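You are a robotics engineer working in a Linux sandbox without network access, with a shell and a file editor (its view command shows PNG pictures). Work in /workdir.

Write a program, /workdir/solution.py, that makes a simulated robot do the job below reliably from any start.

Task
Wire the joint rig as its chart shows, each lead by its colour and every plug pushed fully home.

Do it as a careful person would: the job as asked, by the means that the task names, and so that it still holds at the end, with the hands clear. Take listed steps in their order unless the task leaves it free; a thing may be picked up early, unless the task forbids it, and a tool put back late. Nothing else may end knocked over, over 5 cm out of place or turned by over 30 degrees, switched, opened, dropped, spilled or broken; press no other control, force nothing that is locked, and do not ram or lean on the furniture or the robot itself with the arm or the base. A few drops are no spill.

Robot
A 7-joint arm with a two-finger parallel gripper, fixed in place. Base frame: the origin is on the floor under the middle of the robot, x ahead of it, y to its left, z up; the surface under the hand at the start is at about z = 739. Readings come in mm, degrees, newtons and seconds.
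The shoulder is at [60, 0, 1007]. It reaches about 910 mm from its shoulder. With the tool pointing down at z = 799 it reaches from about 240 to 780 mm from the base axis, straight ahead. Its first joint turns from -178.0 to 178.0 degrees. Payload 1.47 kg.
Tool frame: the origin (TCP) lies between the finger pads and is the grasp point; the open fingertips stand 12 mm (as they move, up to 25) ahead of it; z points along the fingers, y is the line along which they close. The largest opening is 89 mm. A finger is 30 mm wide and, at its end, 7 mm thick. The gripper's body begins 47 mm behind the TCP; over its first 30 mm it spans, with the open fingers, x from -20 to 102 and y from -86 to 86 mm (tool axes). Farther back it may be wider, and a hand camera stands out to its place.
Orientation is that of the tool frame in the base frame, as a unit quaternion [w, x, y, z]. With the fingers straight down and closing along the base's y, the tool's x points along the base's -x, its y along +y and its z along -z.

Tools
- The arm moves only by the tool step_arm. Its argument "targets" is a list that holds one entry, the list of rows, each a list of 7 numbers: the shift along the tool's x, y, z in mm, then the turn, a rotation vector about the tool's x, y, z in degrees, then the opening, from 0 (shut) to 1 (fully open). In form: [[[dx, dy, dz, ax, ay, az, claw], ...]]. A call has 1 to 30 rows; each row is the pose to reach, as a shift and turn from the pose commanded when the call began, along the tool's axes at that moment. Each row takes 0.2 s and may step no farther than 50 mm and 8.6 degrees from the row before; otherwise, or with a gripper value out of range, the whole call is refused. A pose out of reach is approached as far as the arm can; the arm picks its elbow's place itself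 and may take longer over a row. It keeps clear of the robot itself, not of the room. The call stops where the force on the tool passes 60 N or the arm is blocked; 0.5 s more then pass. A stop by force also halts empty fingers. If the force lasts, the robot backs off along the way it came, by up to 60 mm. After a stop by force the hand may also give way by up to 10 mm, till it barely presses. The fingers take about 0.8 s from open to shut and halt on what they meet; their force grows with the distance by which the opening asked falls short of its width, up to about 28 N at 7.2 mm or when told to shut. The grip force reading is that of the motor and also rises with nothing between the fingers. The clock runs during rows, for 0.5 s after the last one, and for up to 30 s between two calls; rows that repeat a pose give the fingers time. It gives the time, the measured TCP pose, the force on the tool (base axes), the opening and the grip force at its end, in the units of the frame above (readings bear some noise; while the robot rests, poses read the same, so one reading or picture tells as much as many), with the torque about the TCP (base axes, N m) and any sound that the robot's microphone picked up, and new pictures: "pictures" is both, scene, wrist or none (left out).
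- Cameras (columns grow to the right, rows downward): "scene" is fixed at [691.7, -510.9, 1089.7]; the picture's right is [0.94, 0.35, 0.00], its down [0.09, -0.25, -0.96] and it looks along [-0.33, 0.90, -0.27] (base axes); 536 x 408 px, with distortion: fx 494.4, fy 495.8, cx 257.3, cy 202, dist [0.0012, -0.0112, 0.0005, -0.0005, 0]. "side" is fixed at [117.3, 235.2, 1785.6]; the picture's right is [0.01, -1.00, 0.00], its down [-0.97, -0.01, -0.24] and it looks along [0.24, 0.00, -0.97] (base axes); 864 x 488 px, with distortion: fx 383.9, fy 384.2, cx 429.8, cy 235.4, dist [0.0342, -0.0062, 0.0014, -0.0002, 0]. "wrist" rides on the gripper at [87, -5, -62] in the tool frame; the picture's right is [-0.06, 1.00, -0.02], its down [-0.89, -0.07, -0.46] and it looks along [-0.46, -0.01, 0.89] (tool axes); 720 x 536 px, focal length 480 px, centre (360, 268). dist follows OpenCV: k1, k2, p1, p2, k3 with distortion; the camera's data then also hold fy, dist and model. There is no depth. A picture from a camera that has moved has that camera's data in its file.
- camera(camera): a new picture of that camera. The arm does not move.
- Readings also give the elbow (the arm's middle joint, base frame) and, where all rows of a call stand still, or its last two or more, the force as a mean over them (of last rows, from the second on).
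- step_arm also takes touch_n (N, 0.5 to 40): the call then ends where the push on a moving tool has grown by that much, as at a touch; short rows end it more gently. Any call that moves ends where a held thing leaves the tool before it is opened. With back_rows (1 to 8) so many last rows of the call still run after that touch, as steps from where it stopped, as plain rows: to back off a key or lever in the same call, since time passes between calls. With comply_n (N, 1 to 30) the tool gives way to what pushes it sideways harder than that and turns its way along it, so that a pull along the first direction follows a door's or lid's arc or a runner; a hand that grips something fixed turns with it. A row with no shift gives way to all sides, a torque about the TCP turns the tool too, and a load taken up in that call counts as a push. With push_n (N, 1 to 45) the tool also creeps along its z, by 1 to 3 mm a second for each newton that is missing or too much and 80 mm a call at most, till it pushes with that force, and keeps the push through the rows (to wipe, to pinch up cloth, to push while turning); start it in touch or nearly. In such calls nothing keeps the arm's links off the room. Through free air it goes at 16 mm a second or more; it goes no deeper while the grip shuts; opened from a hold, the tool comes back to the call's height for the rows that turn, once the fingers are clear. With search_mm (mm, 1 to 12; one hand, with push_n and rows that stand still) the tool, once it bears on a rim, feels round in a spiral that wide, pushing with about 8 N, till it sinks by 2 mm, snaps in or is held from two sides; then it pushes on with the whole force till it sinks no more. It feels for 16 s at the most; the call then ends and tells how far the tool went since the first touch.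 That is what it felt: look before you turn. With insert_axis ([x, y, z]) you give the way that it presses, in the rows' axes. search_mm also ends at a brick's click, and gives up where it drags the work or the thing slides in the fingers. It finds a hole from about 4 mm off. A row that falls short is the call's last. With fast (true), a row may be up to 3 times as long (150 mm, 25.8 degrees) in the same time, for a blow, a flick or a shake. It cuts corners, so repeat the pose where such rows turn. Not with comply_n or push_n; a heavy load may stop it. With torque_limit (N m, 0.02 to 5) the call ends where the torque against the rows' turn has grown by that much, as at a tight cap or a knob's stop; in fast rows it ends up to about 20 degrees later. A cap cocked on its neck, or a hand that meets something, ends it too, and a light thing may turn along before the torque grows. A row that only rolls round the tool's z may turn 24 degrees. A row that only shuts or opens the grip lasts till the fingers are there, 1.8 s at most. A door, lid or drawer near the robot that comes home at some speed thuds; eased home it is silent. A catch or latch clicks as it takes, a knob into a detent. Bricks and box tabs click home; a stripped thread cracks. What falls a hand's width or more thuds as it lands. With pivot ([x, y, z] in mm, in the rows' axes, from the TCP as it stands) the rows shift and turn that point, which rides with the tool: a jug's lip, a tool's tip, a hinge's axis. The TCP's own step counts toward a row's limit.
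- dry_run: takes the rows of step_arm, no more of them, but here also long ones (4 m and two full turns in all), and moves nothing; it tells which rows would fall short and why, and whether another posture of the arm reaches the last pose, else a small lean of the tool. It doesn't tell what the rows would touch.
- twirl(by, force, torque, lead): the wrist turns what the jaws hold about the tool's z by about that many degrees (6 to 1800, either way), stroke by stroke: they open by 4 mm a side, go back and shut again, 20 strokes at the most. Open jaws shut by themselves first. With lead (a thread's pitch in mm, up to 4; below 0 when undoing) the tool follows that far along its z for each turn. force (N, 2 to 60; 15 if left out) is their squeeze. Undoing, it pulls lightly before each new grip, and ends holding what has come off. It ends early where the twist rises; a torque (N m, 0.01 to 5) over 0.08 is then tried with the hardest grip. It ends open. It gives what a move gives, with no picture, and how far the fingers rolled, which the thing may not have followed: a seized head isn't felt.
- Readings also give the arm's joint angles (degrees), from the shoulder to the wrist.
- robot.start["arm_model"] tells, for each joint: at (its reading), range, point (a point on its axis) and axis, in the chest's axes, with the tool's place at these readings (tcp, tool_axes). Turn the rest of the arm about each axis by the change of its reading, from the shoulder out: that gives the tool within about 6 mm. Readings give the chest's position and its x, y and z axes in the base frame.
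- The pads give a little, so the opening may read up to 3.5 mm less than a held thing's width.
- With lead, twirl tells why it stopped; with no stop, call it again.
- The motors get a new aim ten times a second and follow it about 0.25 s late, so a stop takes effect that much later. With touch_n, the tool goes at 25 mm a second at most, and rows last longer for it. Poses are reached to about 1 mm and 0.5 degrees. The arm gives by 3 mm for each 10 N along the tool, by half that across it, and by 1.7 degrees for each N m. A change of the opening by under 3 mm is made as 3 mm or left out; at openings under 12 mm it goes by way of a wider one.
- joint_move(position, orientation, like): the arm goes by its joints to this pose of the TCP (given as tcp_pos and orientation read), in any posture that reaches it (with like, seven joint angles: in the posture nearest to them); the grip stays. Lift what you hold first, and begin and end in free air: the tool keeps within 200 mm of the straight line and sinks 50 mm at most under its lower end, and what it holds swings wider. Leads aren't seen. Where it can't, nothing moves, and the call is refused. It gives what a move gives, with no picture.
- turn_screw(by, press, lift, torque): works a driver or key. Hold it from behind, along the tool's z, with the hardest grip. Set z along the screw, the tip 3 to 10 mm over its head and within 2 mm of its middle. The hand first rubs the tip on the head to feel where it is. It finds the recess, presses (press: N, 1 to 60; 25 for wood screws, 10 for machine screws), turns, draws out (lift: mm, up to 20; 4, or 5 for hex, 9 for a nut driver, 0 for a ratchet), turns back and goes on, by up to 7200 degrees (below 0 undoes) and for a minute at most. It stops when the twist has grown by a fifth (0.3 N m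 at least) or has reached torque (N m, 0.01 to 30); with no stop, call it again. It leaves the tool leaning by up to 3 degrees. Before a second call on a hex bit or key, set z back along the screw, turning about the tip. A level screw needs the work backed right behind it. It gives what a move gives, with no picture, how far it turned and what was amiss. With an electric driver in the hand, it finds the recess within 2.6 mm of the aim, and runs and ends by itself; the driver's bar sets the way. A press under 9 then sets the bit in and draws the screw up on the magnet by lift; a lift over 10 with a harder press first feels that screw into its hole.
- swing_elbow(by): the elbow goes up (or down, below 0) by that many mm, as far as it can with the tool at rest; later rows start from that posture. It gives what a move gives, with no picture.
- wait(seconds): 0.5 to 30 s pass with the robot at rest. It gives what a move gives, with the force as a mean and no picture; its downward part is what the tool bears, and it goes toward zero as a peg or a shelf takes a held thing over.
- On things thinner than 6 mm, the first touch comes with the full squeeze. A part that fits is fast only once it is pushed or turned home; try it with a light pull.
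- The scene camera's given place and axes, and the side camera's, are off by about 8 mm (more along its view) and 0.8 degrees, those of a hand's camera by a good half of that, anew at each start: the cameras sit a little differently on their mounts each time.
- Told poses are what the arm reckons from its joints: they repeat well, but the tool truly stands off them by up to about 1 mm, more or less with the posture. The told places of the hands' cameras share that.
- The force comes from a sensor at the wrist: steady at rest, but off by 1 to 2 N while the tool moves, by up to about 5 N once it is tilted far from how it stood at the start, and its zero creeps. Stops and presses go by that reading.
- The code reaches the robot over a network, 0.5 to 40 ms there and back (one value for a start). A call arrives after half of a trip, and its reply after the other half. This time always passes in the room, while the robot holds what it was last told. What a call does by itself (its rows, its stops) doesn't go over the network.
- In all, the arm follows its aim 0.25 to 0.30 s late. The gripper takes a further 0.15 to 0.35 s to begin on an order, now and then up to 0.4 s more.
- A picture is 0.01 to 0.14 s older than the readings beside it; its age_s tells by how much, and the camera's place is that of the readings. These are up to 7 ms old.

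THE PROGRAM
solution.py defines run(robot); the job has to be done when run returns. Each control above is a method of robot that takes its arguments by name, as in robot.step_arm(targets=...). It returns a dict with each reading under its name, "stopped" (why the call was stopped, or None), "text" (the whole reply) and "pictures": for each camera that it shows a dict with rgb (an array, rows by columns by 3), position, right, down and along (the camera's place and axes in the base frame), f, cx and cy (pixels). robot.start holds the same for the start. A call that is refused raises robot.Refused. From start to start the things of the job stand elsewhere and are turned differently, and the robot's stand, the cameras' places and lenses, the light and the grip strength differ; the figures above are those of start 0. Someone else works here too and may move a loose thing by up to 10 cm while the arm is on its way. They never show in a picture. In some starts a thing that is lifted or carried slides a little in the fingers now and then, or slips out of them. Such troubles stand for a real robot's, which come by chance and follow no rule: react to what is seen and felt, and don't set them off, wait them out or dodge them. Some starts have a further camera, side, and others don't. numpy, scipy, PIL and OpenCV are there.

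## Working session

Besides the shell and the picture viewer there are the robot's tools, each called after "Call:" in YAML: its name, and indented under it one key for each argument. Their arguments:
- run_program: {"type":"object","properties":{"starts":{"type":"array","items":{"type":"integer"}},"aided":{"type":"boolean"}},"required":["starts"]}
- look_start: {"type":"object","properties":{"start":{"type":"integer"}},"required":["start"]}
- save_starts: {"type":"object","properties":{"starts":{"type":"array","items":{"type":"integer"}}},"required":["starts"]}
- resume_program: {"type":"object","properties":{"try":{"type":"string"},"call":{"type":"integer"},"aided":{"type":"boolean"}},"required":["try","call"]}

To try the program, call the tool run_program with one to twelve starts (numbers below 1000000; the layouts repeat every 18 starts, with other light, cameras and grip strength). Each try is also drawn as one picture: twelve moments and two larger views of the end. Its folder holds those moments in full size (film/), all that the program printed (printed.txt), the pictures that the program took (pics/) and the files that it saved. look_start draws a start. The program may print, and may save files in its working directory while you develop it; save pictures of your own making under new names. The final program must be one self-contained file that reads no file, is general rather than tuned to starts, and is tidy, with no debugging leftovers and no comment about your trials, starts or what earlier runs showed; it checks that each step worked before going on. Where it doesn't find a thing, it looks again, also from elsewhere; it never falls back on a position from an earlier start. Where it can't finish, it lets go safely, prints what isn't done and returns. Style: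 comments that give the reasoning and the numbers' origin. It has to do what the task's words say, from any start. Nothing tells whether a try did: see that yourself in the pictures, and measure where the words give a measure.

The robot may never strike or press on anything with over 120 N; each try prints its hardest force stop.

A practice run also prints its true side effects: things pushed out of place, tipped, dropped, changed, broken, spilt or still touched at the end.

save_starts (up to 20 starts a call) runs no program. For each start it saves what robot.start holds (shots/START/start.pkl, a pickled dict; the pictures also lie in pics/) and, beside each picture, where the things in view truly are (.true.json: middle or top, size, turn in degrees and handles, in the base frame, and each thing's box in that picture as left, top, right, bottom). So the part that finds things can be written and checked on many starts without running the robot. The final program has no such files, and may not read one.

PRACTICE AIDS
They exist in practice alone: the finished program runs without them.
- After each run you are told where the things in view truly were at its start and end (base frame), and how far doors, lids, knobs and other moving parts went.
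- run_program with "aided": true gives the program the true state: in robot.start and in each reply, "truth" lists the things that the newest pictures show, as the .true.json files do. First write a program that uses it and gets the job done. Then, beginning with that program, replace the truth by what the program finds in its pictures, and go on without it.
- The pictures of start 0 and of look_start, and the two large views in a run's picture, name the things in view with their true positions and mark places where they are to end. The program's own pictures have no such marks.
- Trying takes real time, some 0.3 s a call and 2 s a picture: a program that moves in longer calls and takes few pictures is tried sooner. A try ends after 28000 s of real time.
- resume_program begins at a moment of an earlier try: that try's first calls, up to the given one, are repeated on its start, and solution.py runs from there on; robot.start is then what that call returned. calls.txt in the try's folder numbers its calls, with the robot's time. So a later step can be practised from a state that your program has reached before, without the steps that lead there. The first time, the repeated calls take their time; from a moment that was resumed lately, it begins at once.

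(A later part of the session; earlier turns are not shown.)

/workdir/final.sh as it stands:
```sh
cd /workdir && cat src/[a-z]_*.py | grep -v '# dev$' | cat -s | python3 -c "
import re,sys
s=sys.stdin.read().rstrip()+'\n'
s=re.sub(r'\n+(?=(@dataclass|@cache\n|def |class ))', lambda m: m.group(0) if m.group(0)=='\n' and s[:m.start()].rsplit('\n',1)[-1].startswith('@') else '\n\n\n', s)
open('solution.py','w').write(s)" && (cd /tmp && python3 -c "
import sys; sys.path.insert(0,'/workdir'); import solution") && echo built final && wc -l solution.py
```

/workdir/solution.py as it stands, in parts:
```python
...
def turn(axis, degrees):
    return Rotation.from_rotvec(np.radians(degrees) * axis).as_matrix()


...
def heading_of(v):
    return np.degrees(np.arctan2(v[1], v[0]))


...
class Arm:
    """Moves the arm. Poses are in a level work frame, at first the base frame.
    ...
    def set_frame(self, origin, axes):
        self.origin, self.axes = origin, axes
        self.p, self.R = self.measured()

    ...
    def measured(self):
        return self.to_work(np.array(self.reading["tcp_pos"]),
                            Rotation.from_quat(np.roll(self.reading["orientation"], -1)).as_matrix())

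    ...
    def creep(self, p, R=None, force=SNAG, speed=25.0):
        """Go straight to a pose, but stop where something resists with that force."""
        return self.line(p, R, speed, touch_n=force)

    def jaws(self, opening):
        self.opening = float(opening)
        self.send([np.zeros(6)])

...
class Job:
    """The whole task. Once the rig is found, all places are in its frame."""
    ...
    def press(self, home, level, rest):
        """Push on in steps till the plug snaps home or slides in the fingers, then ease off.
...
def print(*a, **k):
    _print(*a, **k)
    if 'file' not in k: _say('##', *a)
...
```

```bash
cd /workdir && cat old/final_v6.py | sed -n 860,1160p
```

```text
        inward = unit(out) * np.sign(520 - np.linalg.norm(out))
        for shift, side in itertools.product(range(0, 250, 25), [side] if side else arm.sides((p, R))):
            q = arm.posture(p + shift * inward, R, side)
            if q is not None and arm.fly(p + shift * inward, R, q):
                return
        raise Trouble("a pose is out of reach")

    def look(self):
        view = View(self.arm.picture())
        self.rig.place(view)
        return view

    def look_at(self, target, height, tilt, heading=None):
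        """Aim the camera at a point: with no heading, as squarely as the wrist allows on its side."""
        arm = self.arm

        def pose():
            R = hand_axes(heading, tilt)
            eye, gaze = R @ arm.eye, R @ arm.gaze
            return target + gaze * (height + eye[2] - target[2]) / gaze[2] - eye, R

        if heading is None:
            heading = 90
            while abs(arm.wrist_angle(*pose(), arm.side)) > 165:
                heading += 3 * arm.side
        self.go(*pose())
        arm.opening = FULL_OPENING
        return self.look()

    def sight(self, view):
        """The view just taken, with the fingers, the modules and the seated plugs blanked out."""
        arm = self.arm
        solids = [arm.p + block(*part) @ arm.R.T for part in hand_parts(arm.width)[:6]]
        solids += [block((x - 50, x + 50), (-1, 110), (0, KNOB_HEIGHT))
                   for x in self.rig.marks if abs(x - view.p[0]) < 600]
        solids += [plug.carry(block(*np.c_[-BODY - 1, BODY + 1])) for plug in self.seated_plugs()]
        return Sight(view, solids)

    def seated_plugs(self):
        return [Plug(self.wiring[k], self.rig.sockets[k] - (BODY[0] + gap) * Y, 90) for k, gap in self.seated.items()]

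    # The rig and its chart

    def sight_rings(self, *aim):
        try:
            self.rig.add(self.look_at(*aim))
        except Trouble:     # the other standpoints make up for one that can't be reached
            return
        self.arm.set_frame(self.rig.origin, self.rig.axes)

    def find_rig(self):
        """Look round till a row of rings shows, follow it to both ends, then view it from many sides."""
        arm, rig = self.arm, self.rig
        first = arm.bearing(arm.p)
        for reach, swing in itertools.product((620, 720, 520), (0, -25, 25, -50, 50, -80, 80)):
            target = np.r_[(arm.shoulder + reach * ahead(first + swing))[:2], ROUGH_BENCH]
            self.sight_rings(target, ROUGH_BENCH + CRUISE + 20, 12, first + swing + 12 * arm.side)
            if rig.marks:
                break
        else:
            raise Trouble("the rig was not found")
        # Share of the row's length, turn of the hand and its tilt: only views from well apart
        # tell an error of the camera's mount from one of the rig's place.
        stations = [(0.12, -15, 25), (0.12, -55, 0), (0.4, -15, 0), (0.4, -35, 22),
                    (0.65, 35, 22), (0.65, 15, 0), (0.88, 50, 0), (0.88, 15, 25)]
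        for more in (0, 8, 14):
            for way, outermost in ((1, max), (-1, min))[::-arm.side]:
                count = 0
                while count < len(rig.marks) < SOCKETS:
                    count = len(rig.marks)
                    beyond = np.array([outermost(rig.marks) + 60 * way, 0, SOCKET_HEIGHT])
                    self.sight_rings(beyond, CRUISE, 18 + more)
            for share, swing, tilt in stations[::-arm.side]:
                target = rig.sockets[0] + share * (rig.sockets[-1] - rig.sockets[0])
                self.sight_rings(target, CRUISE, tilt + more, arm.bearing(target) + swing)
            if len(rig.marks) == SOCKETS:
                return
        raise Trouble(f"{len(rig.marks)} sockets were found, not {SOCKETS}")

    def find_wiring(self):
        """The chart is wider than one picture, so the camera pans over it from one standpoint."""
        arm, middle = self.arm, self.rig.sockets[[0, -1], 0].mean()
        for eye in ([0, -230, 420], [-50, -190, 470], [50, -190, 380], [0, -140, 440]):
            views = {}
            for side in (arm.side, -arm.side):
                R = hand_axes(95 + 20 * side, 35)
                self.go(eye + middle * X - R @ arm.eye, R)
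                views[side] = self.look()
            self.wiring = read_chart(views[1], views[-1], middle) or {}
            if self.wiring:
                return
        raise Trouble("the chart could not be read")

    # Choosing the next plug

    def survey(self, wide):
        """The loose plugs, each with the sight that shows it best. A wide survey adds other views."""
        left, right = self.rig.sockets[[0, -1], 0]
        stations = [(x, -105, 340) for x in np.linspace(left + 20, right, 4)]
        if wide:
            stations += [(x, y, 260) for x in np.linspace(left - 90, right + 120, 6) for y in (-30, -190)]
        stations.sort(reverse=bool(self.arm.p[0] > (left + right) / 2))
        self.overview = [self.sight(self.look_at(np.array([x, y, 0]), height, 0)) for x, y, height in stations]
        wanted = Counter(colour for k, colour in self.wiring.items() if k not in self.seated)
        seen = {plug: sight for sight in self.overview for plug in sight.plugs
                if left - 300 < plug.centre[0] < right + 300}
        loose = {}
        while seen:
            best = max(seen, key=lambda plug: plug.score)
            same = {plug: seen.pop(plug) for plug in list(seen)
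                    if plug.colour == best.colour and np.linalg.norm(plug.centre - best.centre) < 12}
            if wanted[best.colour]:
                wanted[best.colour] -= 1
                plug = max(same, key=lambda plug: plug.score + len(same[plug].cable(plug)) / 200)
                loose[plug] = same[plug]
        # Where a plug shows in no view, follow the cable from its mate to where that goes out of sight.
        for mate in [*loose, *self.seated_plugs()] if wide else []:
            sight = max(self.overview, key=lambda sight: wanted[mate.colour] and len(sight.cable(mate)))
            for end in sight.cable(mate)[-1:] if wanted[mate.colour] else []:
                centre = np.r_[(end.at - (BODY[0] + BOOT) * ahead(end.heading))[:2], BODY[2]]
                loose[Plug(mate.colour, centre, end.heading + 180, covered=1)] = sight
        return loose

    def homes(self, colour):
        return sorted(k for k in self.wiring if self.wiring[k] == colour)

    def assign(self, loose):
        """Each loose plug's socket. A lead whose ends pass each other gets a twist, so left goes left."""
        sockets = {}
        for plug in loose:
            free = [k for k in self.homes(plug.colour) if k not in self.seated]
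            sockets[plug] = min(free, key=lambda k: abs(self.rig.sockets[k, 0] - plug.centre[0]))
            for mate in loose:
                if mate.colour == plug.colour and mate is not plug:
                    rightward = np.cross(ahead(plug.heading) + ahead(mate.heading) + Y, Z)
                    sockets[plug] = free[int((plug.centre - mate.centre) @ rightward > 0)]
        return sockets

    def errands(self, loose):
        """What could be done next, each with a cost for how it would hinder the leads that are left.

        A wired lead is a closed loop, and no plug under it can be carried out over it. So no lead
        should be laid across a loose one; where two have to change places, one is parked first.
        """
        xs, sockets = self.rig.sockets[:, 0], self.assign(loose)
        ends = {plug.colour: np.array([end.centre[0] for end in [*loose, *self.seated_plugs()]
                                       if end.colour == plug.colour]) for plug in loose}

        def bars(k, plug):
            """Would a cable from socket k bar the plug's way? A lead spreads 90 mm beyond its ends."""
            way = np.sign(sockets[plug] - k)
            return (self.wiring[k] != plug.colour and way * (plug.centre[0] - xs[k]) < 30
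                    and max(way * (ends[plug.colour] - xs[k])) > -90)

        # Leads whose sockets alternate have to cross in any case.
        clashes = {(plug.colour, other.colour) for plug, other in itertools.product(loose, loose)
                   if bars(sockets[plug], other)
                   and np.ptp(np.searchsorted(self.homes(plug.colour), self.homes(other.colour))) == 0}
        for plug, k in sockets.items():
            twin, = set(self.homes(plug.colour)) - {k}
            mate = [x for x in ends[plug.colour] if x != plug.centre[0]]
            blocked = any(plug.colour == upper for upper, _ in clashes)
            aims = {xs[k]: 15 * blocked + (11 if twin in self.seated else 8) * sum(bars(k, other) for other in loose)}
            for way, edge in ((1, max(self.wiring)), (-1, min(self.wiring))):
                # The ends of a parked lead lie 110 and 190 mm beyond the last socket in use.
                slot = xs[edge] + 150 * way + 40 * np.sign(k - twin)
                outermost = max(ends, key=lambda colour: max(way * ends[colour]))
                if (blocked and plug.colour == outermost and any(outermost == lower for _, lower in clashes)
                        and twin not in self.seated and way * (slot - plug.centre[0]) > 25 + 60 * self.parked[k]):
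                    aims[slot] = 4 + abs(slot - plug.centre[0]) / 100
            for aim, cost in aims.items():
                # The end that moves away from the other goes first.
                cost += np.clip(np.sign(k - twin) * (mate[0] - aim) / 20 + 1.5, 0, 6) if mate else 3
                yield Errand(plug, k, aim, aim != xs[k], cost + 1.5 * self.tries[plug.colour])

    def buried(self, plug, sight, aim):
        """How far from its tip a lead last passes under one that it would be carried over."""
        low, high = sorted((plug.centre[0], aim))
        swept = block(np.arange(low - 10, high + 10, 2), np.arange(plug.centre[1] - 40, 0, 3), CABLE / 2)
        crossed = {colour for colour, other in itertools.product(sight.solid, self.overview)
                   if other.view.sample(other.solid[colour], swept[:30000, None]).sum() > 10}
        return max((stretch.along for stretch in sight.cable(plug) if stretch.under in crossed),
                   default=(PIN + 2 * BODY[0]) * (plug.covered > 0.08))

    def plan(self, errand, grasps):
        """The best grasp that the arm can reach; one that needs no regrasp counts as 3 better."""
        arm, plug, socket = self.arm, errand.plug, self.rig.sockets[errand.socket]
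        known, best = {}, None

        def reaches(p, R, side):
            key = side, *np.round(p / 10), *np.round(R.ravel(), 2)
            if key not in known:
                known[key] = arm.posture(p, R, side) is not None
            return known[key]

        # What has failed costs more, so that the next try is a different one.
        grasps = [replace(grasp, cost=grasp.cost + 3 * sum(
            np.linalg.norm(grasp.spot - failed.spot) < 12 and grasp.on_body == failed.on_body
            for failed in self.failed)) for grasp in grasps]
        for grasp in sorted(grasps, key=lambda grasp: grasp.cost):
            if best and best.cost <= grasp.cost:
                break
            (p, R), (home, level) = grasp.pose, grasp.seated(plug, socket)
            fits = not errand.parks and grasp.on_body and grasp.facing > 0 and clearance((home, level), 27, []) > 0
            for side in arm.sides((p, R), (np.r_[errand.aim, home[1:]], level)):
                # The arm gives under the push, so its aim has to reach 15 mm farther.
                direct = fits and reaches(home + 15 * Y, level, side)
                cost = grasp.cost + 3 * (not direct and not errand.parks)
                if (best is None or cost < best.cost) and reaches(p, R, side) and reaches(p + HOVER * Z, R, side):
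                    best = replace(grasp, cost=cost, side=side, direct=direct)
        return best

    def choose(self, loose):
        """The cheapest errand, with its grasp."""
        best = None
        for errand in sorted(self.errands(loose), key=lambda errand: errand.cost):
            if best is None or errand.cost < best.cost:
                plug, others = errand.plug, [other for other in loose if other is not errand.plug]
                # If drawing it out doesn't help, the crossing may be misread: every third try ignores it.
                errand.buried = self.buried(plug, loose[plug], errand.aim) * (self.tries[plug.colour] % 3 != 2)
                grasps = clear_grasps(plug, loose[plug], others, self.seated_plugs(), errand.buried)
                errand.grasp = self.plan(errand, grasps)
                if errand.grasp:
                    errand.cost += errand.grasp.cost + errand.buried / 30
                    best = errand if best is None or errand.cost < best.cost else best
        return best

    # Handling a plug

    @staticmethod
    def locate(plug, aside, above):
        """Find the plug again in the sight from above; the one from aside gives its height."""
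        def off_ray(other, sight, point):
            return np.linalg.norm(np.cross(unit(other.centre - sight.view.p), point - sight.view.p))

        alike = [other for other in above.plugs if other.colour == plug.colour]
        near = min(alike, key=lambda other: off_ray(other, above, plug.centre), default=None)
        if near is None or off_ray(near, above, plug.centre) > 45:
            raise Trouble(f"the {plug.colour} plug is no longer where it was")
        rest = [other for other in above.plugs if other is not near]
        ray = near.centre - above.view.p
        places = [near.centre + ray * rise / ray[2] for rise in range(60)]
        pairs = [(off_ray(other, aside, at) + 0.05 * at[2], at, other) for other in aside.plugs for at in places
                 if other.colour == plug.colour and abs(wrap(other.heading - near.heading)) < 35]
        if pairs:
            _, at, other = min(pairs, key=lambda pair: pair[0])
            fine = fit_plug(replace(near, centre=at, covered=min(near.covered, other.covered)),
                            [aside, above], (6, 6, 6, 15, 10))
            # Two views give the height to about 1.5 mm and the pitch to 3 degrees.
            if fine.score > 0.5 and (fine.centre[2] > BODY[2] + 2 or abs(fine.pitch) > 6):
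                return fine, rest
            near = replace(near, covered=fine.covered)
        return near, rest

    def close_in(self, errand):
        """Hover over the grasp and look again, as the lead may have been moved meanwhile."""
        arm = self.arm
        for _ in range(3):
            grasp, (p, R) = errand.grasp, errand.grasp.pose
            if grasp.on_body:
                # Step aside the way that eases the wrist.
                step = 100 * R[:, 1] * np.sign(R[:, 1] @ ahead(arm.bearing(p) - 90 * grasp.side))
                self.go(np.r_[(p + step)[:2], CRUISE], R, grasp.side)
                arm.opening = 45
                aside = self.sight(self.look())
            self.go(np.r_[p[:2], CRUISE], R, grasp.side)
            arm.opening = 45
            self.move(p + HOVER * Z, R)
            above = self.sight(self.look())
            if not grasp.on_body:
                return self.centre_on_cable(errand, above)
            errand.plug, others = self.locate(errand.plug, aside, above)
            grasps = clear_grasps(errand.plug, above, others, self.seated_plugs(), errand.buried)
            errand.grasp = grasp = self.plan(errand, grasps)
            if grasp is None:
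                raise Trouble("there is no room for the fingers")
            if (grasp.side == arm.side and np.linalg.norm((grasp.pose[0] - p)[:2]) < 25
                    and np.linalg.norm(turn_between(R, grasp.pose[1])) < 20):
                return
        raise Trouble("no grasp held up to a closer look")

    @staticmethod
    def centre_on_cable(errand, sight):
        """Shift the grasp sideways onto the cable, of whose width at least 2 mm have to show."""
        grasp = errand.grasp
        across = np.arange(-10, 10.1, 0.5)[:, None] * ahead(grasp.heading + 90)
        found = sight.view.sample(sight.masks[errand.plug.colour], (grasp.spot + across + CABLE / 2 * Z)[None])[0]
        if found.sum() < 4:
            raise Trouble("the cable is no longer where it was")
        grasp.spot = grasp.spot + found @ across / found.sum()

    def move(self, p, R, **options):
        """Go straight to a pose in free air; if the arm's own choice of elbow falls short, set it."""
        arm = self.arm
        if arm.line(p, R, **options):
            return
        if arm.reading["stopped"]:
            raise Trouble("the lead slipped out" if arm.width < 1.5 else "something held the hand back")
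        q = arm.posture(p, R, arm.side)
        if q is None or not arm.fly(p, R, q):
            raise Trouble("a pose is out of reach")
```

```bash
cd /workdir && cat old/final_v6.py | sed -n 1160,1451p
```

```text
            raise Trouble("a pose is out of reach")

    def lower(self, p, R):
        """Go down to a pose, or till the fingers just touch something."""
        if not self.arm.creep(p, R, force=3, speed=20):
            self.arm.line(self.arm.p + 0.8 * Z, R)

    def take(self, grasp):
        """Come down and shut the fingers. Their opening tells whether they hold the right thing."""
        arm, (p, R) = self.arm, grasp.pose
        arm.opening, self.wary = grasp.opening, True
        self.move(p + (HOVER - 15) * Z, R)
        self.lower(p, R)
        # Fingers that stand on a cable still get the upper half of a body.
        if arm.p[2] - p[2] > (CABLE + 2.5 if grasp.on_body else 3):
            raise Trouble("something is under the fingers")
        arm.jaws(0)
        if grasp.on_body and arm.width > 2 * BODY[1] + 0.8 and arm.p[2] - p[2] < CABLE - 1:
            arm.jaws(grasp.opening)     # a cable came between: shut above it
            arm.line(p + (CABLE + 0.5) * Z)
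            arm.jaws(0)
        if not (abs(arm.width - 2 * BODY[1]) < 0.8 if grasp.on_body else 1.5 < arm.width < 12):
            raise Trouble(f"the fingers shut to {arm.width:.1f} mm")

    def carry(self, p, R, stand):
        """Take what is held to a pose; `stand` is the TCP's height when that rests on the bench.

        If the lead snags, go back the same way, which undoes whatever it was wound round.
        """
        arm = self.arm
        low, high = sorted((arm.p[0], p[0]))
        crossing = any(low - 30 < self.rig.sockets[k, 0] < high + 30 for k in self.seated)
        height = max(arm.p[2], stand + (SOCKET_HEIGHT + BODY[2] + 7 if crossing else SOCKET_HEIGHT - BODY[2]))
        # The more the hand is turned from square, the farther it sticks out toward the modules.
        askew = max(abs(wrap(heading_of(-axes[:, 0]) - 90)) for axes in (arm.R, R))
        lane = -55 - 0.7 * min(askew, 100)
        way = [(arm.p, arm.R), (np.r_[arm.p[:2], height], arm.R), (np.r_[arm.p[0], min(arm.p[1], lane), height], arm.R),
               (np.r_[p[0], min(p[1], lane), height], R), (p, R)]
        for done, (at, axes) in enumerate(way):
            try:
                if np.linalg.norm(at - arm.p) > 0.5 or np.linalg.norm(turn_between(arm.R, axes)) > 0.5:
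                    self.move(at, axes, speed=25, touch_n=self.pull)
            except Trouble:
                all(arm.width > 1.5 and arm.creep(*pose, force=2 * SNAG) for pose in way[done - 1::-1])
                raise

    def draw_out(self, errand):
        """Draw the held lead back and up till its buried end has come out, or the lead is taut."""
        grasp = errand.grasp
        out = self.arm.p + (errand.buried + 20) * unit(Z - grasp.facing * ahead(grasp.heading))
        out[1] = np.clip(out[1], -BENCH_DEPTH, -90)
        self.arm.creep(out)

    def set_down(self, errand, stand):
        """Lay the held plug on a clear patch near its aim, pointing at the rig if the wrist allows."""
        arm, grasp = self.arm, errand.grasp
        reach = grasp.along - PIN - BODY[0]     # from the fingers to the body's middle
        corner = np.array([errand.aim - 300, -BENCH_DEPTH, 0])
        grid = corner + np.stack(np.meshgrid(np.arange(0, 600, 4), np.arange(0, BENCH_DEPTH - 20, 4), 0,
                                             indexing="ij"), -1)[:, :, 0]
        taken = sum(sight.view.sample(sight.clutter(errand.plug, sight.solid), grid) for sight in self.overview) > 0.3
        room = np.minimum(4 * ndimage.distance_transform_edt(np.pad(~taken, 1))[1:-1, 1:-1], 26)
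        spots, options = grid[::3, ::3].reshape(-1, 3), []
        for k in set(self.homes(errand.plug.colour)) & set(self.seated):     # leave 70 mm of slack for its bends
            spots = spots[np.linalg.norm(spots - self.rig.sockets[k], axis=1) < max(LEAD - grasp.along - 25, 140)]
        # Pointing down, the tool reaches from 180 to 720 mm ahead of the shoulder.
        awkward = np.abs(np.linalg.norm((spots - arm.shoulder)[:, :2], axis=1) - 475) > 255
        for heading in range(-90, 270, 15):
            plugs = spots + reach * ahead(heading)
            clear = np.min([ndimage.map_coordinates(room, (spots + step * ahead(heading) - corner).T[:2] / 4, order=0)
                            for step in (-15, 15, reach, reach + 25)], axis=0)
            costs = np.linalg.norm(plugs - [errand.aim, -120, 0], axis=1) / 10 + abs(wrap(heading - 90)) / 12 - clear
            costs[(spots[:, 1] > -100) | (plugs[:, 1] > -70) | awkward] += 99
            options += [(costs[index], heading, *spots[index]) for index in np.argsort(costs)[:60:20]]
        for _, heading, *spot in sorted(options):
            p, R = replace(grasp, spot=np.array(spot), heading=heading + 90 * (1 - grasp.facing)).pose
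            p[2] = stand
            swing = arm.wrist_angle(p, R, arm.side) - arm.wrist_angle(arm.p, arm.R, arm.side)
            if abs(swing) < 150 and arm.posture(p + 40 * Z, R, arm.side) is not None:
                # Come down backward, so that a dangling plug is laid out straight.
                self.carry(p + (15 + reach / 2) * Z + reach / 3 * ahead(heading), R, stand)
                return self.lower(p, R)
        raise Trouble("there is nowhere to lay the plug")

    def roll_over(self, way):
        """Tip the held plug, which rests on the bench, onto its next face: a flat pin won't go in on edge.

        It tips past 45 degrees; at 58 the hand's body still clears the bench.
        """
        def pose(roll, lift):
            R = hand_axes(heading, 0, roll * way)
            return middle + lift * Z - (TIP - BODY[2]) * R[:, 2], R

        arm = self.arm
        heading, middle = heading_of(-arm.R[:, 0]), arm.p + (TIP - BODY[2]) * arm.R[:, 2]
        if pose(58, 0)[1][1, 2] < -0.35:    # the wrist would come over the knobs
            way = -way
        if all(arm.creep(*pose(roll, 25)) for roll in (0, 30, 58)):
            self.lower(*pose(58, 3))
        arm.jaws(22)
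        arm.creep(arm.p - 25 * arm.R[:, 2])
        arm.creep(*pose(0, 50))

    def press(self, home, level, rest):
        """Push on in steps till the plug snaps home or slides in the fingers, then ease off.

        The push bends the arm aside by about 0.4 mm/N and tips the hand, which would jam the pin.
        So each step also yields to the side force and levels the hand again.
        Tells whether the push went on past a snap.
        """
        arm, after = self.arm, 0
        for _ in range(22):
            (at, axes), load = arm.measured(), arm.force - rest
            after += arm.snapped        # it snaps 1.5 mm before it bottoms, so three more steps follow
            if after > 3 or -load[1] > PUSH or at[1] > home[1] + 4 and not after:
                break
            arm.line(arm.p + 2 * Y + 0.4 * load * [1, 0, 1], level @ axes.T @ arm.R)
        arm.line(arm.measured()[0] - (not arm.snapped) * Y, level, speed=25)
        return after > 0

    def press_by_boot(self, k, level):
        """Push on the back of a plug that stands in its socket; unlike a grip, that can't slip or cock it.

        The fingertips' front corners bear on it at the height of its axis, to either side of the boot.
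        """
        arm = self.arm
        home = self.rig.sockets[k] - 2 * BODY[0] * Y + level @ [FINGER_HALF, 0, -TIP]
        arm.jaws(26)
        arm.p, arm.R = arm.measured()
        arm.creep(home - PIN * Y, level)
        arm.jaws(10)        # between the widths of boot and body
        rest = arm.force
        arm.creep(home, speed=8)
        self.press(home, level, rest)

    def entered(self):
        """A pin that is in its hole can't be moved aside."""
        at = self.arm.p
        free = self.arm.creep(at + 5 * X, speed=5)
        self.arm.line(at, speed=25)
        return not free

    def insert(self, k, home, level):
        """Push the held plug in, feeling for the hole if it meets the rim; tells whether it entered."""
        arm, before, rest = self.arm, self.arm.p, self.arm.force
        arm.snapped = False
        for search in (0, 4, 9):
            arm.creep(home + 4 * Y, speed=8)
            if search and not arm.snapped:
                arm.send(np.zeros((4, 6)), push_n=12, search_mm=search, insert_axis=(Y @ arm.R).tolist())
                arm.p, arm.R = arm.measured()
            # The catch begins 7 mm short of home, and the shortest pin is 10 mm long.
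            if arm.snapped or arm.p[1] > home[1] - 8 or self.entered():
                if self.press(home, level, rest):
                    return True
                if arm.snapped or self.entered():
                    self.press_by_boot(k, level)
                    return True
            arm.line(np.r_[arm.p[0], before[1], arm.p[2]], speed=25)
            arm.p, arm.R = arm.measured()       # a search leaves the arm's aim off by some mm
            arm.line(before, level, speed=25)
            if arm.width < 1.5:
                raise Trouble("the plug slipped out")
        return False

    def deliver(self, errand):
        """Take the held plug into its socket, or if that is not its errand or fails, lay it down."""
        arm, plug, grasp, k = self.arm, errand.plug, errand.grasp, errand.socket
        stand = arm.p[2] - (plug.centre[2] - BODY[2]) * grasp.on_body
        home, level = grasp.seated(plug, self.rig.sockets[k], arm.measured()[0])
        arm.line(arm.p + 4 * Z - 3 * Y)     # off the bench and the modules: any force now is the lead's
        if grasp.direct:
            self.carry(home - (PIN + 4) * Y, level, stand)
            if self.insert(k, home, level):
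                self.seated[k] = 0 if arm.snapped else 2 * HOME
                self.let_go()
                self.wary = False
                self.inspect([k])
                if k not in self.unfinished:
                    self.tries[plug.colour], self.failed = 0, []
                return
            print(f"The {plug.colour} plug did not go in; it is laid down and taken anew.")
            self.misfits[k] += 1
        elif errand.buried and not grasp.on_body:
            self.draw_out(errand)
        self.set_down(errand, stand)
        if grasp.direct and self.misfits[k] > 1:
            # One roll one way, then three back, then five: a twisted lead allows only one way.
            self.roll_over((-1) ** int(np.sqrt(self.misfits[k] - 2)))
        self.let_go()

    def unjam(self, k):
        """Draw out a plug that is stuck short of home, to be taken anew; if it won't come, push again."""
        arm, socket = self.arm, self.rig.sockets[k]
        plug = Plug(self.wiring[k], socket - (BODY[0] + self.seated[k]) * Y, 90)
        print(f"The {plug.colour} plug is stuck short of home; it is drawn out again.")
        errand = Errand(plug, k, socket[0], False, 0)
        errand.grasp = self.plan(errand, [grasp for grasp in grasp_options(plug, [], 0) if grasp.heading == 90])
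        if errand.grasp is None:
            raise Trouble("a pose is out of reach")
        p, R = errand.grasp.pose
        self.go(np.r_[p[:2], CRUISE], R, errand.grasp.side)
        self.take(errand.grasp)
        arm.creep(p - (PIN + 6) * Y, force=35, speed=8)
        arm.snapped = False
        if self.entered():
            self.press_by_boot(k, R)
        else:
            del self.seated[k]
            self.set_down(errand, p[2] - SOCKET_HEIGHT + BODY[2])
        self.let_go()

    def let_go(self):
        """Open by 5 mm a side and, once above the neighbours, wide: a springy lead may wedge in the gap."""
        arm = self.arm
        arm.jaws(max(arm.opening, 18, min(arm.width + 10, 30)))
        arm.creep(arm.p + 22 * Z)
        if clearance((arm.p, arm.R), 60, self.seated_plugs()) > 0:
            arm.jaws(60)

    def abandon(self):
        """Lower what is held till it rests on something, and let go."""
        arm = self.arm
        if arm.opening == 0:
            self.lower(np.r_[arm.p[:2], min(arm.p[2], TIP + 6)], arm.R)
        self.let_go()

    def inspect(self, sockets):
        """See how far home the plugs are. Leads on the bench can mislead, so news takes two views."""
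        for k in sorted(sockets, reverse=self.arm.side > 0):
            socket, gaps = self.rig.sockets[k], [self.seated.get(k, EMPTY)]
            for aside in (25 * Y, 45 * X, 40 * Y - 45 * X):
                gap = plug_gap(self.look_at(socket + aside, CRUISE, 0), self.wiring[k], socket)
                alike = [other for other in gaps if abs(gap - other) < 1.5]
                if alike:
                    self.seated[k] = min(gap, *alike)
                    break
                gaps.append(gap)
            self.seated = {k: gap for k, gap in self.seated.items() if gap != EMPTY}

    def fetch(self, errand):
        """Run an errand. A lead that keeps snagging may be drawn a little harder each time."""
        colour = errand.plug.colour
        self.pull = min(SNAG + self.tries[colour], 2 * SNAG)
        self.tries[colour] += not errand.parks
        self.parked[errand.socket] += errand.parks
        try:
            self.close_in(errand)
            self.take(errand.grasp)
            self.deliver(errand)
        except Trouble as trouble:
            print(f"Trouble with the {colour} lead: {trouble}.")
            self.failed += filter(None, [errand.grasp])
            self.abandon()
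            self.inspect(self.homes(colour))

    def wire(self):
        """Go on till a look at all sockets shows every plug home, or three searches find nothing to do."""
        idle = 0
        for _ in range(ROUNDS):
            try:
                if len(self.seated) < len(self.wiring):
                    errand = self.choose(self.survey(wide=False)) or self.choose(self.survey(wide=True))
                    if errand:
                        self.fetch(errand)
                        continue
                self.inspect(self.wiring)
                stuck = [k for k in self.unfinished if k in self.seated]
                if stuck:
                    self.unjam(stuck[0])
                elif not self.unfinished or (idle := idle + 1) > 2:
                    return
            except Trouble as trouble:
                print(f"Trouble: {trouble}.")
                self.abandon()


def run(robot):
    job = Job(robot)
    try:
        job.find_rig()
        job.find_wiring()
        job.wire()
        job.look_at(job.rig.sockets.mean(0) - 100 * Y, 340, 0)      # leaves the hand well clear
    except Trouble as trouble:
        print(f"Giving up: {trouble}.")
    if not job.wiring:
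        print("Not done: nothing is wired.")
    elif not job.unfinished:
        print(f"Done: all plugs are home; none stands out by more than {max(0, *job.seated.values()):.1f} mm.")
    for k in job.unfinished:
        print(f"Not done: the {job.wiring[k]} plug is not home in socket {k + 1} from the left.")
```

```bash
cd /workdir && sed -n 560,575p runs/030_start124793/calls.txt && cp old/final_v6.py solution.py && cat >> solution.py <<'EOF'


def run(robot):
    job = Job.__new__(Job)
    robot.start['pictures'] = robot.camera(camera='wrist')['pictures']
    job.arm = arm = Arm(robot)
    arm.opening = 0
    arm.set_frame(arm.p.copy(), turn(Z, heading_of(-arm.R[:, 0]) - 90))
    send = arm.send
    def spy(rows, **o):
        send(rows, **o)
        print(np.round(arm.measured()[0], 1), np.round(arm.force, 1), arm.reading.get('heard'), arm.width)
    arm.send = spy
    print(job.press(10 * Y, arm.R, np.zeros(3)))
    job.let_go = None
    arm.jaws(26)
    arm.creep(arm.p + 40 * Z)
EOF
```

```text
560 1046.6 s step_arm
561 1047.6 s step_arm
562 1048.5 s step_arm
563 1049.4 s step_arm
564 1050.3 s step_arm
565 1051.8 s step_arm
566 1053.0 s step_arm
567 1054.7 s step_arm
568 1056.4 s step_arm
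569 1062.0 s step_arm
570 1063.2 s joint_move
571 1064.6 s joint_move
572 1065.9 s step_arm
573 1067.2 s joint_move
574 1067.9 s step_arm
575 1069.2 s joint_move
```

Call:
resume_program:
  try: "runs/030_start124793"
  call: 551

```text
start 124793: the program ran to its end; ended at 1055 s after 16 calls; force stops 0; side effects: none; picture: runs/032_start124793/film.png
truly, at the start (base frame, mm): black lead middle [113.0, 533.0, 747.0]; black plug middle [147.0, 662.0, 752.0], turned -48.0 degrees; black plug middle [232.0, 585.0, 752.0], turned -43.0 degrees; yellow lead middle [367.0, 284.0, 747.0]; yellow plug middle [396.0, 410.0, 752.0], turned -32.0 degrees; yellow plug middle [467.0, 365.0, 752.0], turned -32.0 degrees; blue lead middle [265.0, 270.0, 749.0]; blue plug middle [332.0, 397.0, 752.0], turned -43.0 degrees; blue plug middle [369.0, 312.0, 752.0], turned -35.0 degrees; orange lead middle [467.0, -74.0, 746.0]; orange plug middle [547.0, 2.0, 752.0], turned -67.0 degrees; orange plug middle [578.0, -7.0, 752.0], turned -44.0 degrees; green lead middle [341.0, 168.0, 747.0]; green plug middle [456.0, 217.0, 752.0], turned -84.0 degrees; green plug middle [468.0, 148.0, 752.0], turned -84.0 degrees
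truly, at the end (base frame, mm): black lead middle [214.0, 530.0, 764.0]; black plug middle [243.0, 672.0, 784.0], turned -51.0 degrees; black plug middle [357.0, 530.0, 784.0], turned -51.0 degrees; yellow lead middle [264.0, 381.0, 757.0]; yellow plug middle [241.0, 460.0, 752.0], turned -42.0 degrees; yellow plug middle [392.0, 491.0, 784.0], turned -51.0 degrees; blue lead middle [388.0, 306.0, 769.0]; blue plug middle [507.0, 348.0, 784.0], turned 129.0 degrees; blue plug middle [457.0, 410.0, 784.0], turned 130.0 degrees; orange lead middle [473.0, 201.0, 764.0]; orange plug middle [542.0, 306.0, 784.0], turned -51.0 degrees; orange plug middle [592.0, 243.0, 783.0], turned -51.0 degrees; green lead middle [560.0, 94.0, 765.0]; green plug middle [627.0, 202.0, 784.0], turned -51.0 degrees; green plug middle [678.0, 139.0, 784.0], turned -51.0 degrees
[0. 0. 0.] [-0.2 -3.   1.9] None 16.1
[-0.   2.   0.3] [ 0.1 -3.5  0.6] None 16.1
[0.1 3.3 0.4] [ 0.1 -5.3  1. ] None 16.1
[0.1 3.7 0.1] [-0.1 -9.3  2.8] None 16.1
[0.1 4.1 0.5] [ -0.6 -10.8   1.6] None 16.1
[-0.   5.1  0.2] [ -0.5 -12.3   1.6] None 16.1
[-0.1  5.2  0.1] [  0.5 -15.4   1.7] None 16.1
[0.  5.3 0.2] [  0.3 -19.4   2.4] None 16.1
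[ 0.1  8.9 -0.3] [  0.  -14.3  -1.1] snap 16.1
[-0.1  9.4  0.1] [ -0.  -19.4   2.5] None 16.1
[-0.1  9.5  0.2] [ -0.6 -23.5   2.8] None 16.1
[-0.2  9.6  0.1] [ -0.5 -25.5   2.3] None 16.1
[-0.3  9.5  0. ] [-0.2  0.4  0. ] None 16.1
True
[-0.3  9.5  0. ] [-0.   0.4  0.1] None 26.0
[-0.1  9.6 40.5] [-0.3  0.5 -0.2] None 26.0
```

```bash
cd /workdir && sh final.sh; md5sum solution.py old/final_v6.py; wc -l solution.py
```

```text
built final
1451 solution.py
0bd096bb4105d8375d93dc0f2477cc4d  solution.py
0bd096bb4105d8375d93dc0f2477cc4d  old/final_v6.py
1451 solution.py
```

Call:
run_program:
  starts: [240012,241075,242139,243202,244266,245330]

```text
start 240012: the program ran to its end; ended at 967 s after 520 calls; force stops 0; side effects: none; picture: runs/033_start240012/film.png
truly, at the start (base frame, mm): black lead middle [42.0, 468.0, 742.0]; black plug middle [146.0, 523.0, 747.0], turned -100.0 degrees; black plug middle [163.0, 413.0, 747.0], turned -125.0 degrees; yellow lead middle [326.0, 363.0, 742.0]; yellow plug middle [336.0, 484.0, 747.0], turned -15.0 degrees; yellow plug middle [397.0, 471.0, 747.0], turned -22.0 degrees; blue lead middle [355.0, 306.0, 744.0]; blue plug middle [407.0, 419.0, 747.0], turned -47.0 degrees; blue plug middle [473.0, 367.0, 747.0], turned -45.0 degrees; orange lead middle [480.0, -31.0, 742.0]; orange plug middle [433.0, 109.0, 747.0], turned 11.0 degrees; orange plug middle [502.0, 57.0, 747.0], turned 35.0 degrees; green lead middle [427.0, 109.0, 743.0]; green plug middle [356.0, 225.0, 747.0], turned -11.0 degrees; green plug middle [510.0, 205.0, 747.0], turned -5.0 degrees
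truly, at the end (base frame, mm): black lead middle [220.0, 540.0, 761.0]; black plug middle [245.0, 687.0, 779.0], turned -52.0 degrees; black plug middle [358.0, 545.0, 779.0], turned -52.0 degrees; yellow lead middle [256.0, 490.0, 759.0]; yellow plug middle [309.0, 610.0, 779.0], turned -52.0 degrees; yellow plug middle [392.0, 505.0, 779.0], turned -52.0 degrees; blue lead middle [387.0, 319.0, 760.0]; blue plug middle [456.0, 424.0, 779.0], turned -52.0 degrees; blue plug middle [506.0, 361.0, 779.0], turned -52.0 degrees; orange lead middle [467.0, 219.0, 758.0]; orange plug middle [539.0, 318.0, 779.0], turned -51.0 degrees; orange plug middle [590.0, 255.0, 778.0], turned -52.0 degrees; green lead middle [569.0, 110.0, 758.0]; green plug middle [623.0, 213.0, 779.0], turned -52.0 degrees; green plug middle [674.0, 149.0, 779.0], turned -51.0 degrees
Done: all plugs are home; none stands out by more than 0.0 mm.

start 241075: the program ran to its end; ended at 1025 s after 546 calls; force stops 0; side effects: none; picture: runs/033_start241075/film.png
truly, at the start (base frame, mm): black lead middle [58.0, 601.0, 748.0]; black plug middle [172.0, 665.0, 753.0], turned -71.0 degrees; black plug middle [177.0, 586.0, 753.0], turned -77.0 degrees; yellow lead middle [224.0, 425.0, 750.0]; yellow plug middle [270.0, 544.0, 753.0], turned -40.0 degrees; yellow plug middle [335.0, 493.0, 753.0], turned -41.0 degrees; blue lead middle [272.0, 366.0, 752.0]; blue plug middle [367.0, 426.0, 754.0], turned -94.0 degrees; blue plug middle [407.0, 369.0, 753.0], turned -73.0 degrees; orange lead middle [476.0, -2.0, 748.0]; orange plug middle [571.0, 97.0, 753.0], turned -60.0 degrees; orange plug middle [605.0, -11.0, 753.0], turned -71.0 degrees; green lead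 middle [475.0, 198.0, 748.0]; green plug middle [489.0, 334.0, 753.0], turned -22.0 degrees; green plug middle [575.0, 276.0, 753.0], turned -28.0 degrees
truly, at the end (base frame, mm): black lead middle [217.0, 620.0, 822.0]; black plug middle [235.0, 722.0, 785.0], turned -51.0 degrees; black plug middle [348.0, 580.0, 785.0], turned -51.0 degrees; yellow lead middle [283.0, 499.0, 766.0]; yellow plug middle [298.0, 645.0, 784.0], turned -51.0 degrees; yellow plug middle [383.0, 541.0, 785.0], turned -51.0 degrees; blue lead middle [365.0, 391.0, 767.0]; blue plug middle [447.0, 460.0, 785.0], turned -52.0 degrees; blue plug middle [498.0, 397.0, 785.0], turned -52.0 degrees; orange lead middle [463.0, 250.0, 766.0]; orange plug middle [531.0, 355.0, 785.0], turned -51.0 degrees; orange plug middle [582.0, 292.0, 785.0], turned -51.0 degrees; green lead middle [547.0, 145.0, 766.0]; green plug middle [616.0, 250.0, 785.0], turned -51.0 degrees; green plug middle [666.0, 187.0, 785.0], turned -51.0 degrees
Done: all plugs are home; none stands out by more than 0.0 mm.

start 242139: the program ran to its end; ended at 953 s after 529 calls; force stops 0; side effects: none; picture: runs/033_start242139/film.png
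truly, at the start (base frame, mm): black lead middle [89.0, 591.0, 740.0]; black plug middle [51.0, 703.0, 744.0], turned -15.0 degrees; black plug middle [124.0, 716.0, 744.0], turned 2.0 degrees; yellow lead middle [191.0, 502.0, 740.0]; yellow plug middle [239.0, 622.0, 744.0], turned -40.0 degrees; yellow plug middle [283.0, 581.0, 744.0], turned -27.0 degrees; blue lead middle [283.0, 370.0, 742.0]; blue plug middle [314.0, 462.0, 744.0], turned -15.0 degrees; blue plug middle [394.0, 441.0, 744.0], turned -14.0 degrees; orange lead middle [336.0, 163.0, 736.0]; orange plug middle [417.0, 269.0, 744.0], turned -53.0 degrees; orange plug middle [446.0, 203.0, 745.0], turned -39.0 degrees; green lead middle [298.0, 269.0, 740.0]; green plug middle [269.0, 382.0, 745.0], turned 9.0 degrees; green plug middle [388.0, 383.0, 744.0], turned -28.0 degrees
truly, at the end (base frame, mm): black lead middle [129.0, 636.0, 758.0]; black plug middle [136.0, 782.0, 776.0], turned -43.0 degrees; black plug middle [269.0, 659.0, 777.0], turned -43.0 degrees; yellow lead middle [181.0, 583.0, 757.0]; yellow plug middle [211.0, 716.0, 776.0], turned -43.0 degrees; yellow plug middle [309.0, 625.0, 776.0], turned -43.0 degrees; blue lead middle [316.0, 487.0, 758.0]; blue plug middle [385.0, 554.0, 777.0], turned -43.0 degrees; blue plug middle [444.0, 500.0, 776.0], turned -43.0 degrees; orange lead middle [429.0, 353.0, 757.0]; orange plug middle [484.0, 463.0, 776.0], turned -43.0 degrees; orange plug middle [544.0, 409.0, 776.0], turned -43.0 degrees; green lead middle [524.0, 268.0, 756.0]; green plug middle [583.0, 372.0, 776.0], turned -43.0 degrees; green plug middle [643.0, 317.0, 776.0], turned -43.0 degrees
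Done: all plugs are home; none stands out by more than 0.0 mm.

start 243202: the program ran to its end; ended at 1110 s after 614 calls; force stops 0; side effects: none; picture: runs/033_start243202/film.png
truly, at the start (base frame, mm): black lead middle [121.0, 434.0, 748.0]; black plug middle [94.0, 553.0, 755.0], turned -27.0 degrees; black plug middle [216.0, 528.0, 755.0], turned -55.0 degrees; yellow lead middle [201.0, 547.0, 753.0]; yellow plug middle [298.0, 637.0, 755.0], turned -74.0 degrees; yellow plug middle [321.0, 557.0, 755.0], turned -74.0 degrees; blue lead middle [371.0, 326.0, 753.0]; blue plug middle [481.0, 419.0, 756.0], turned -50.0 degrees; blue plug middle [437.0, 373.0, 755.0], turned -19.0 degrees; orange lead middle [534.0, 69.0, 750.0]; orange plug middle [579.0, 182.0, 755.0], turned -48.0 degrees; orange plug middle [656.0, 133.0, 755.0], turned -46.0 degrees; green lead middle [515.0, 224.0, 750.0]; green plug middle [591.0, 326.0, 755.0], turned -58.0 degrees; green plug middle [649.0, 244.0, 755.0], turned -56.0 degrees
truly, at the end (base frame, mm): black lead middle [224.0, 597.0, 768.0]; black plug middle [226.0, 748.0, 787.0], turned -46.0 degrees; black plug middle [353.0, 618.0, 787.0], turned -46.0 degrees; yellow lead middle [273.0, 539.0, 768.0]; yellow plug middle [298.0, 678.0, 787.0], turned -46.0 degrees; yellow plug middle [391.0, 582.0, 787.0], turned -46.0 degrees; blue lead middle [432.0, 396.0, 767.0]; blue plug middle [519.0, 450.0, 787.0], turned -46.0 degrees; blue plug middle [463.0, 506.0, 787.0], turned -43.0 degrees; orange lead middle [499.0, 300.0, 767.0]; orange plug middle [557.0, 411.0, 787.0], turned -46.0 degrees; orange plug middle [613.0, 353.0, 786.0], turned -46.0 degrees; green lead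 middle [590.0, 206.0, 767.0]; green plug middle [651.0, 314.0, 787.0], turned -46.0 degrees; green plug middle [708.0, 256.0, 787.0], turned -46.0 degrees
Trouble with the blue lead: something held the hand back.
Done: all plugs are home; none stands out by more than 0.0 mm.

start 244266: the program ran to its end; ended at 1522 s after 726 calls; force stops 0; side effects: none; picture: runs/033_start244266/film.png
truly, at the start (base frame, mm): black lead middle [444.0, 474.0, 746.0]; black plug middle [550.0, 406.0, 751.0], turned -129.0 degrees; black plug middle [482.0, 355.0, 751.0], turned -158.0 degrees; yellow lead middle [472.0, 218.0, 748.0]; yellow plug middle [540.0, 346.0, 751.0], turned -42.0 degrees; yellow plug middle [596.0, 233.0, 751.0], turned -54.0 degrees; blue lead middle [375.0, 179.0, 748.0]; blue plug middle [412.0, 300.0, 751.0], turned -32.0 degrees; blue plug middle [502.0, 234.0, 751.0], turned -56.0 degrees; orange lead middle [519.0, -186.0, 746.0]; orange plug middle [640.0, -132.0, 751.0], turned -102.0 degrees; orange plug middle [636.0, -236.0, 751.0], turned -75.0 degrees; green lead middle [483.0, 134.0, 749.0]; green plug middle [615.0, 205.0, 751.0], turned -83.0 degrees; green plug middle [581.0, 30.0, 751.0], turned -116.0 degrees
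truly, at the end (base frame, mm): black lead middle [511.0, 441.0, 761.0]; black plug middle [614.0, 539.0, 782.0], turned -83.0 degrees; black plug middle [629.0, 358.0, 783.0], turned -86.0 degrees; yellow lead middle [514.0, 362.0, 762.0]; yellow plug middle [623.0, 440.0, 783.0], turned -86.0 degrees; yellow plug middle [635.0, 307.0, 783.0], turned -85.0 degrees; blue lead middle [546.0, 145.0, 764.0]; blue plug middle [643.0, 203.0, 783.0], turned -86.0 degrees; blue plug middle [649.0, 123.0, 783.0], turned -85.0 degrees; orange lead middle [538.0, 32.0, 763.0]; orange plug middle [654.0, 70.0, 783.0], turned -86.0 degrees; orange plug middle [660.0, -11.0, 783.0], turned -86.0 degrees; green lead middle [549.0, -118.0, 763.0]; green plug middle [665.0, -65.0, 783.0], turned -85.0 degrees; green plug middle [671.0, -146.0, 783.0], turned -85.0 degrees
Trouble with the yellow lead: something held the hand back.
Trouble with the blue lead: the cable is no longer where it was.
Trouble with the blue lead: something is under the fingers.
Trouble with the blue lead: something is under the fingers.
Done: all plugs are home; none stands out by more than 1.2 mm.

start 245330: the program ran to its end; ended at 1276 s after 703 calls; force stops 0; side effects: none; picture: runs/033_start245330/film.png
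truly, at the start (base frame, mm): black lead middle [-60.0, 507.0, 745.0]; black plug middle [57.0, 532.0, 749.0], turned -101.0 degrees; black plug middle [59.0, 496.0, 749.0], turned -72.0 degrees; yellow lead middle [146.0, 428.0, 745.0]; yellow plug middle [216.0, 530.0, 749.0], turned -48.0 degrees; yellow plug middle [237.0, 507.0, 749.0], turned -33.0 degrees; blue lead middle [267.0, 306.0, 745.0]; blue plug middle [341.0, 406.0, 749.0], turned -50.0 degrees; blue plug middle [350.0, 388.0, 749.0], turned -31.0 degrees; orange lead middle [391.0, 170.0, 745.0]; orange plug middle [520.0, 204.0, 749.0], turned -93.0 degrees; orange plug middle [505.0, 122.0, 749.0], turned -92.0 degrees; green lead middle [311.0, 185.0, 746.0]; green plug middle [363.0, 305.0, 749.0], turned -37.0 degrees; green plug middle [384.0, 265.0, 749.0], turned -3.0 degrees
truly, at the end (base frame, mm): black lead middle [71.0, 556.0, 761.0]; black plug middle [69.0, 700.0, 781.0], turned -39.0 degrees; black plug middle [211.0, 586.0, 781.0], turned -39.0 degrees; yellow lead middle [122.0, 512.0, 763.0]; yellow plug middle [148.0, 639.0, 781.0], turned -39.0 degrees; yellow plug middle [253.0, 555.0, 781.0], turned -39.0 degrees; blue lead middle [292.0, 371.0, 762.0]; blue plug middle [334.0, 490.0, 781.0], turned -38.0 degrees; blue plug middle [397.0, 440.0, 781.0], turned -39.0 degrees; orange lead middle [396.0, 289.0, 762.0]; orange plug middle [439.0, 407.0, 781.0], turned -39.0 degrees; orange plug middle [502.0, 356.0, 781.0], turned -39.0 degrees; green lead middle [495.0, 211.0, 762.0]; green plug middle [545.0, 323.0, 781.0], turned -39.0 degrees; green plug middle [608.0, 272.0, 781.0], turned -39.0 degrees
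Done: all plugs are home; none stands out by more than 0.0 mm.
```

```bash
cd /workdir && md5sum solution.py && cat > chk33.py <<'EOF'
import numpy as np
runs = {
240012: [(245,687),(309,610),(358,545),(392,505),(456,424),(506,361),(539,318),(590,255),(623,213),(674,149)],
241075: [(235,722),(298,645),(348,580),(383,541),(447,460),(498,397),(531,355),(582,292),(616,250),(666,187)],
242139: [(136,782),(211,716),(269,659),(309,625),(385,554),(444,500),(484,463),(544,409),(583,372),(643,317)],
243202: [(226,748),(298,678),(353,618),(391,582),(463,506),(519,450),(557,411),(613,353),(651,314),(708,256)],
244266: [(614,539),(623,440),(629,358),(635,307),(643,203),(649,123),(654,70),(660,-11),(665,-65),(671,-146)],
245330: [(69,700),(148,639),(211,586),(253,555),(334,490),(397,440),(439,407),(502,356),(545,323),(608,272)],
}
print('        ', *('%6s' % c for c in 'black yellow black yellow blue blue orange orange green green'.split()))
for s, p in runs.items():
    p = np.array(p, float); m = p.mean(0); n = np.linalg.svd(p - m)[2][1]; n *= np.sign(n @ m)
    print(s, ' ', *('%6.1f' % v for v in (p - m) @ n))
EOF
python3 chk33.py
```

```text
0bd096bb4105d8375d93dc0f2477cc4d  solution.py
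          black yellow  black yellow   blue   blue orange orange  green  green
240012     -1.0    1.2   -0.9    0.8    0.4    0.4   -0.6    0.1   -0.2   -0.1
241075     -0.4    0.4   -1.5    1.3    0.3    0.5   -0.2   -0.0    0.1   -0.5
242139     -0.7    1.4   -1.3    0.7   -0.2   -0.0   -0.2    0.6   -0.2   -0.2
243202     -1.1    1.5   -1.0    1.0   -0.6    0.3    0.3   -0.2   -0.3   -0.0
244266     -0.6    0.2   -0.7    1.1    0.5   -0.2    0.4   -0.3    0.2   -0.5
245330     -0.4    1.0   -1.3    0.5    0.0    0.0    0.3   -0.4    0.5   -0.3
```

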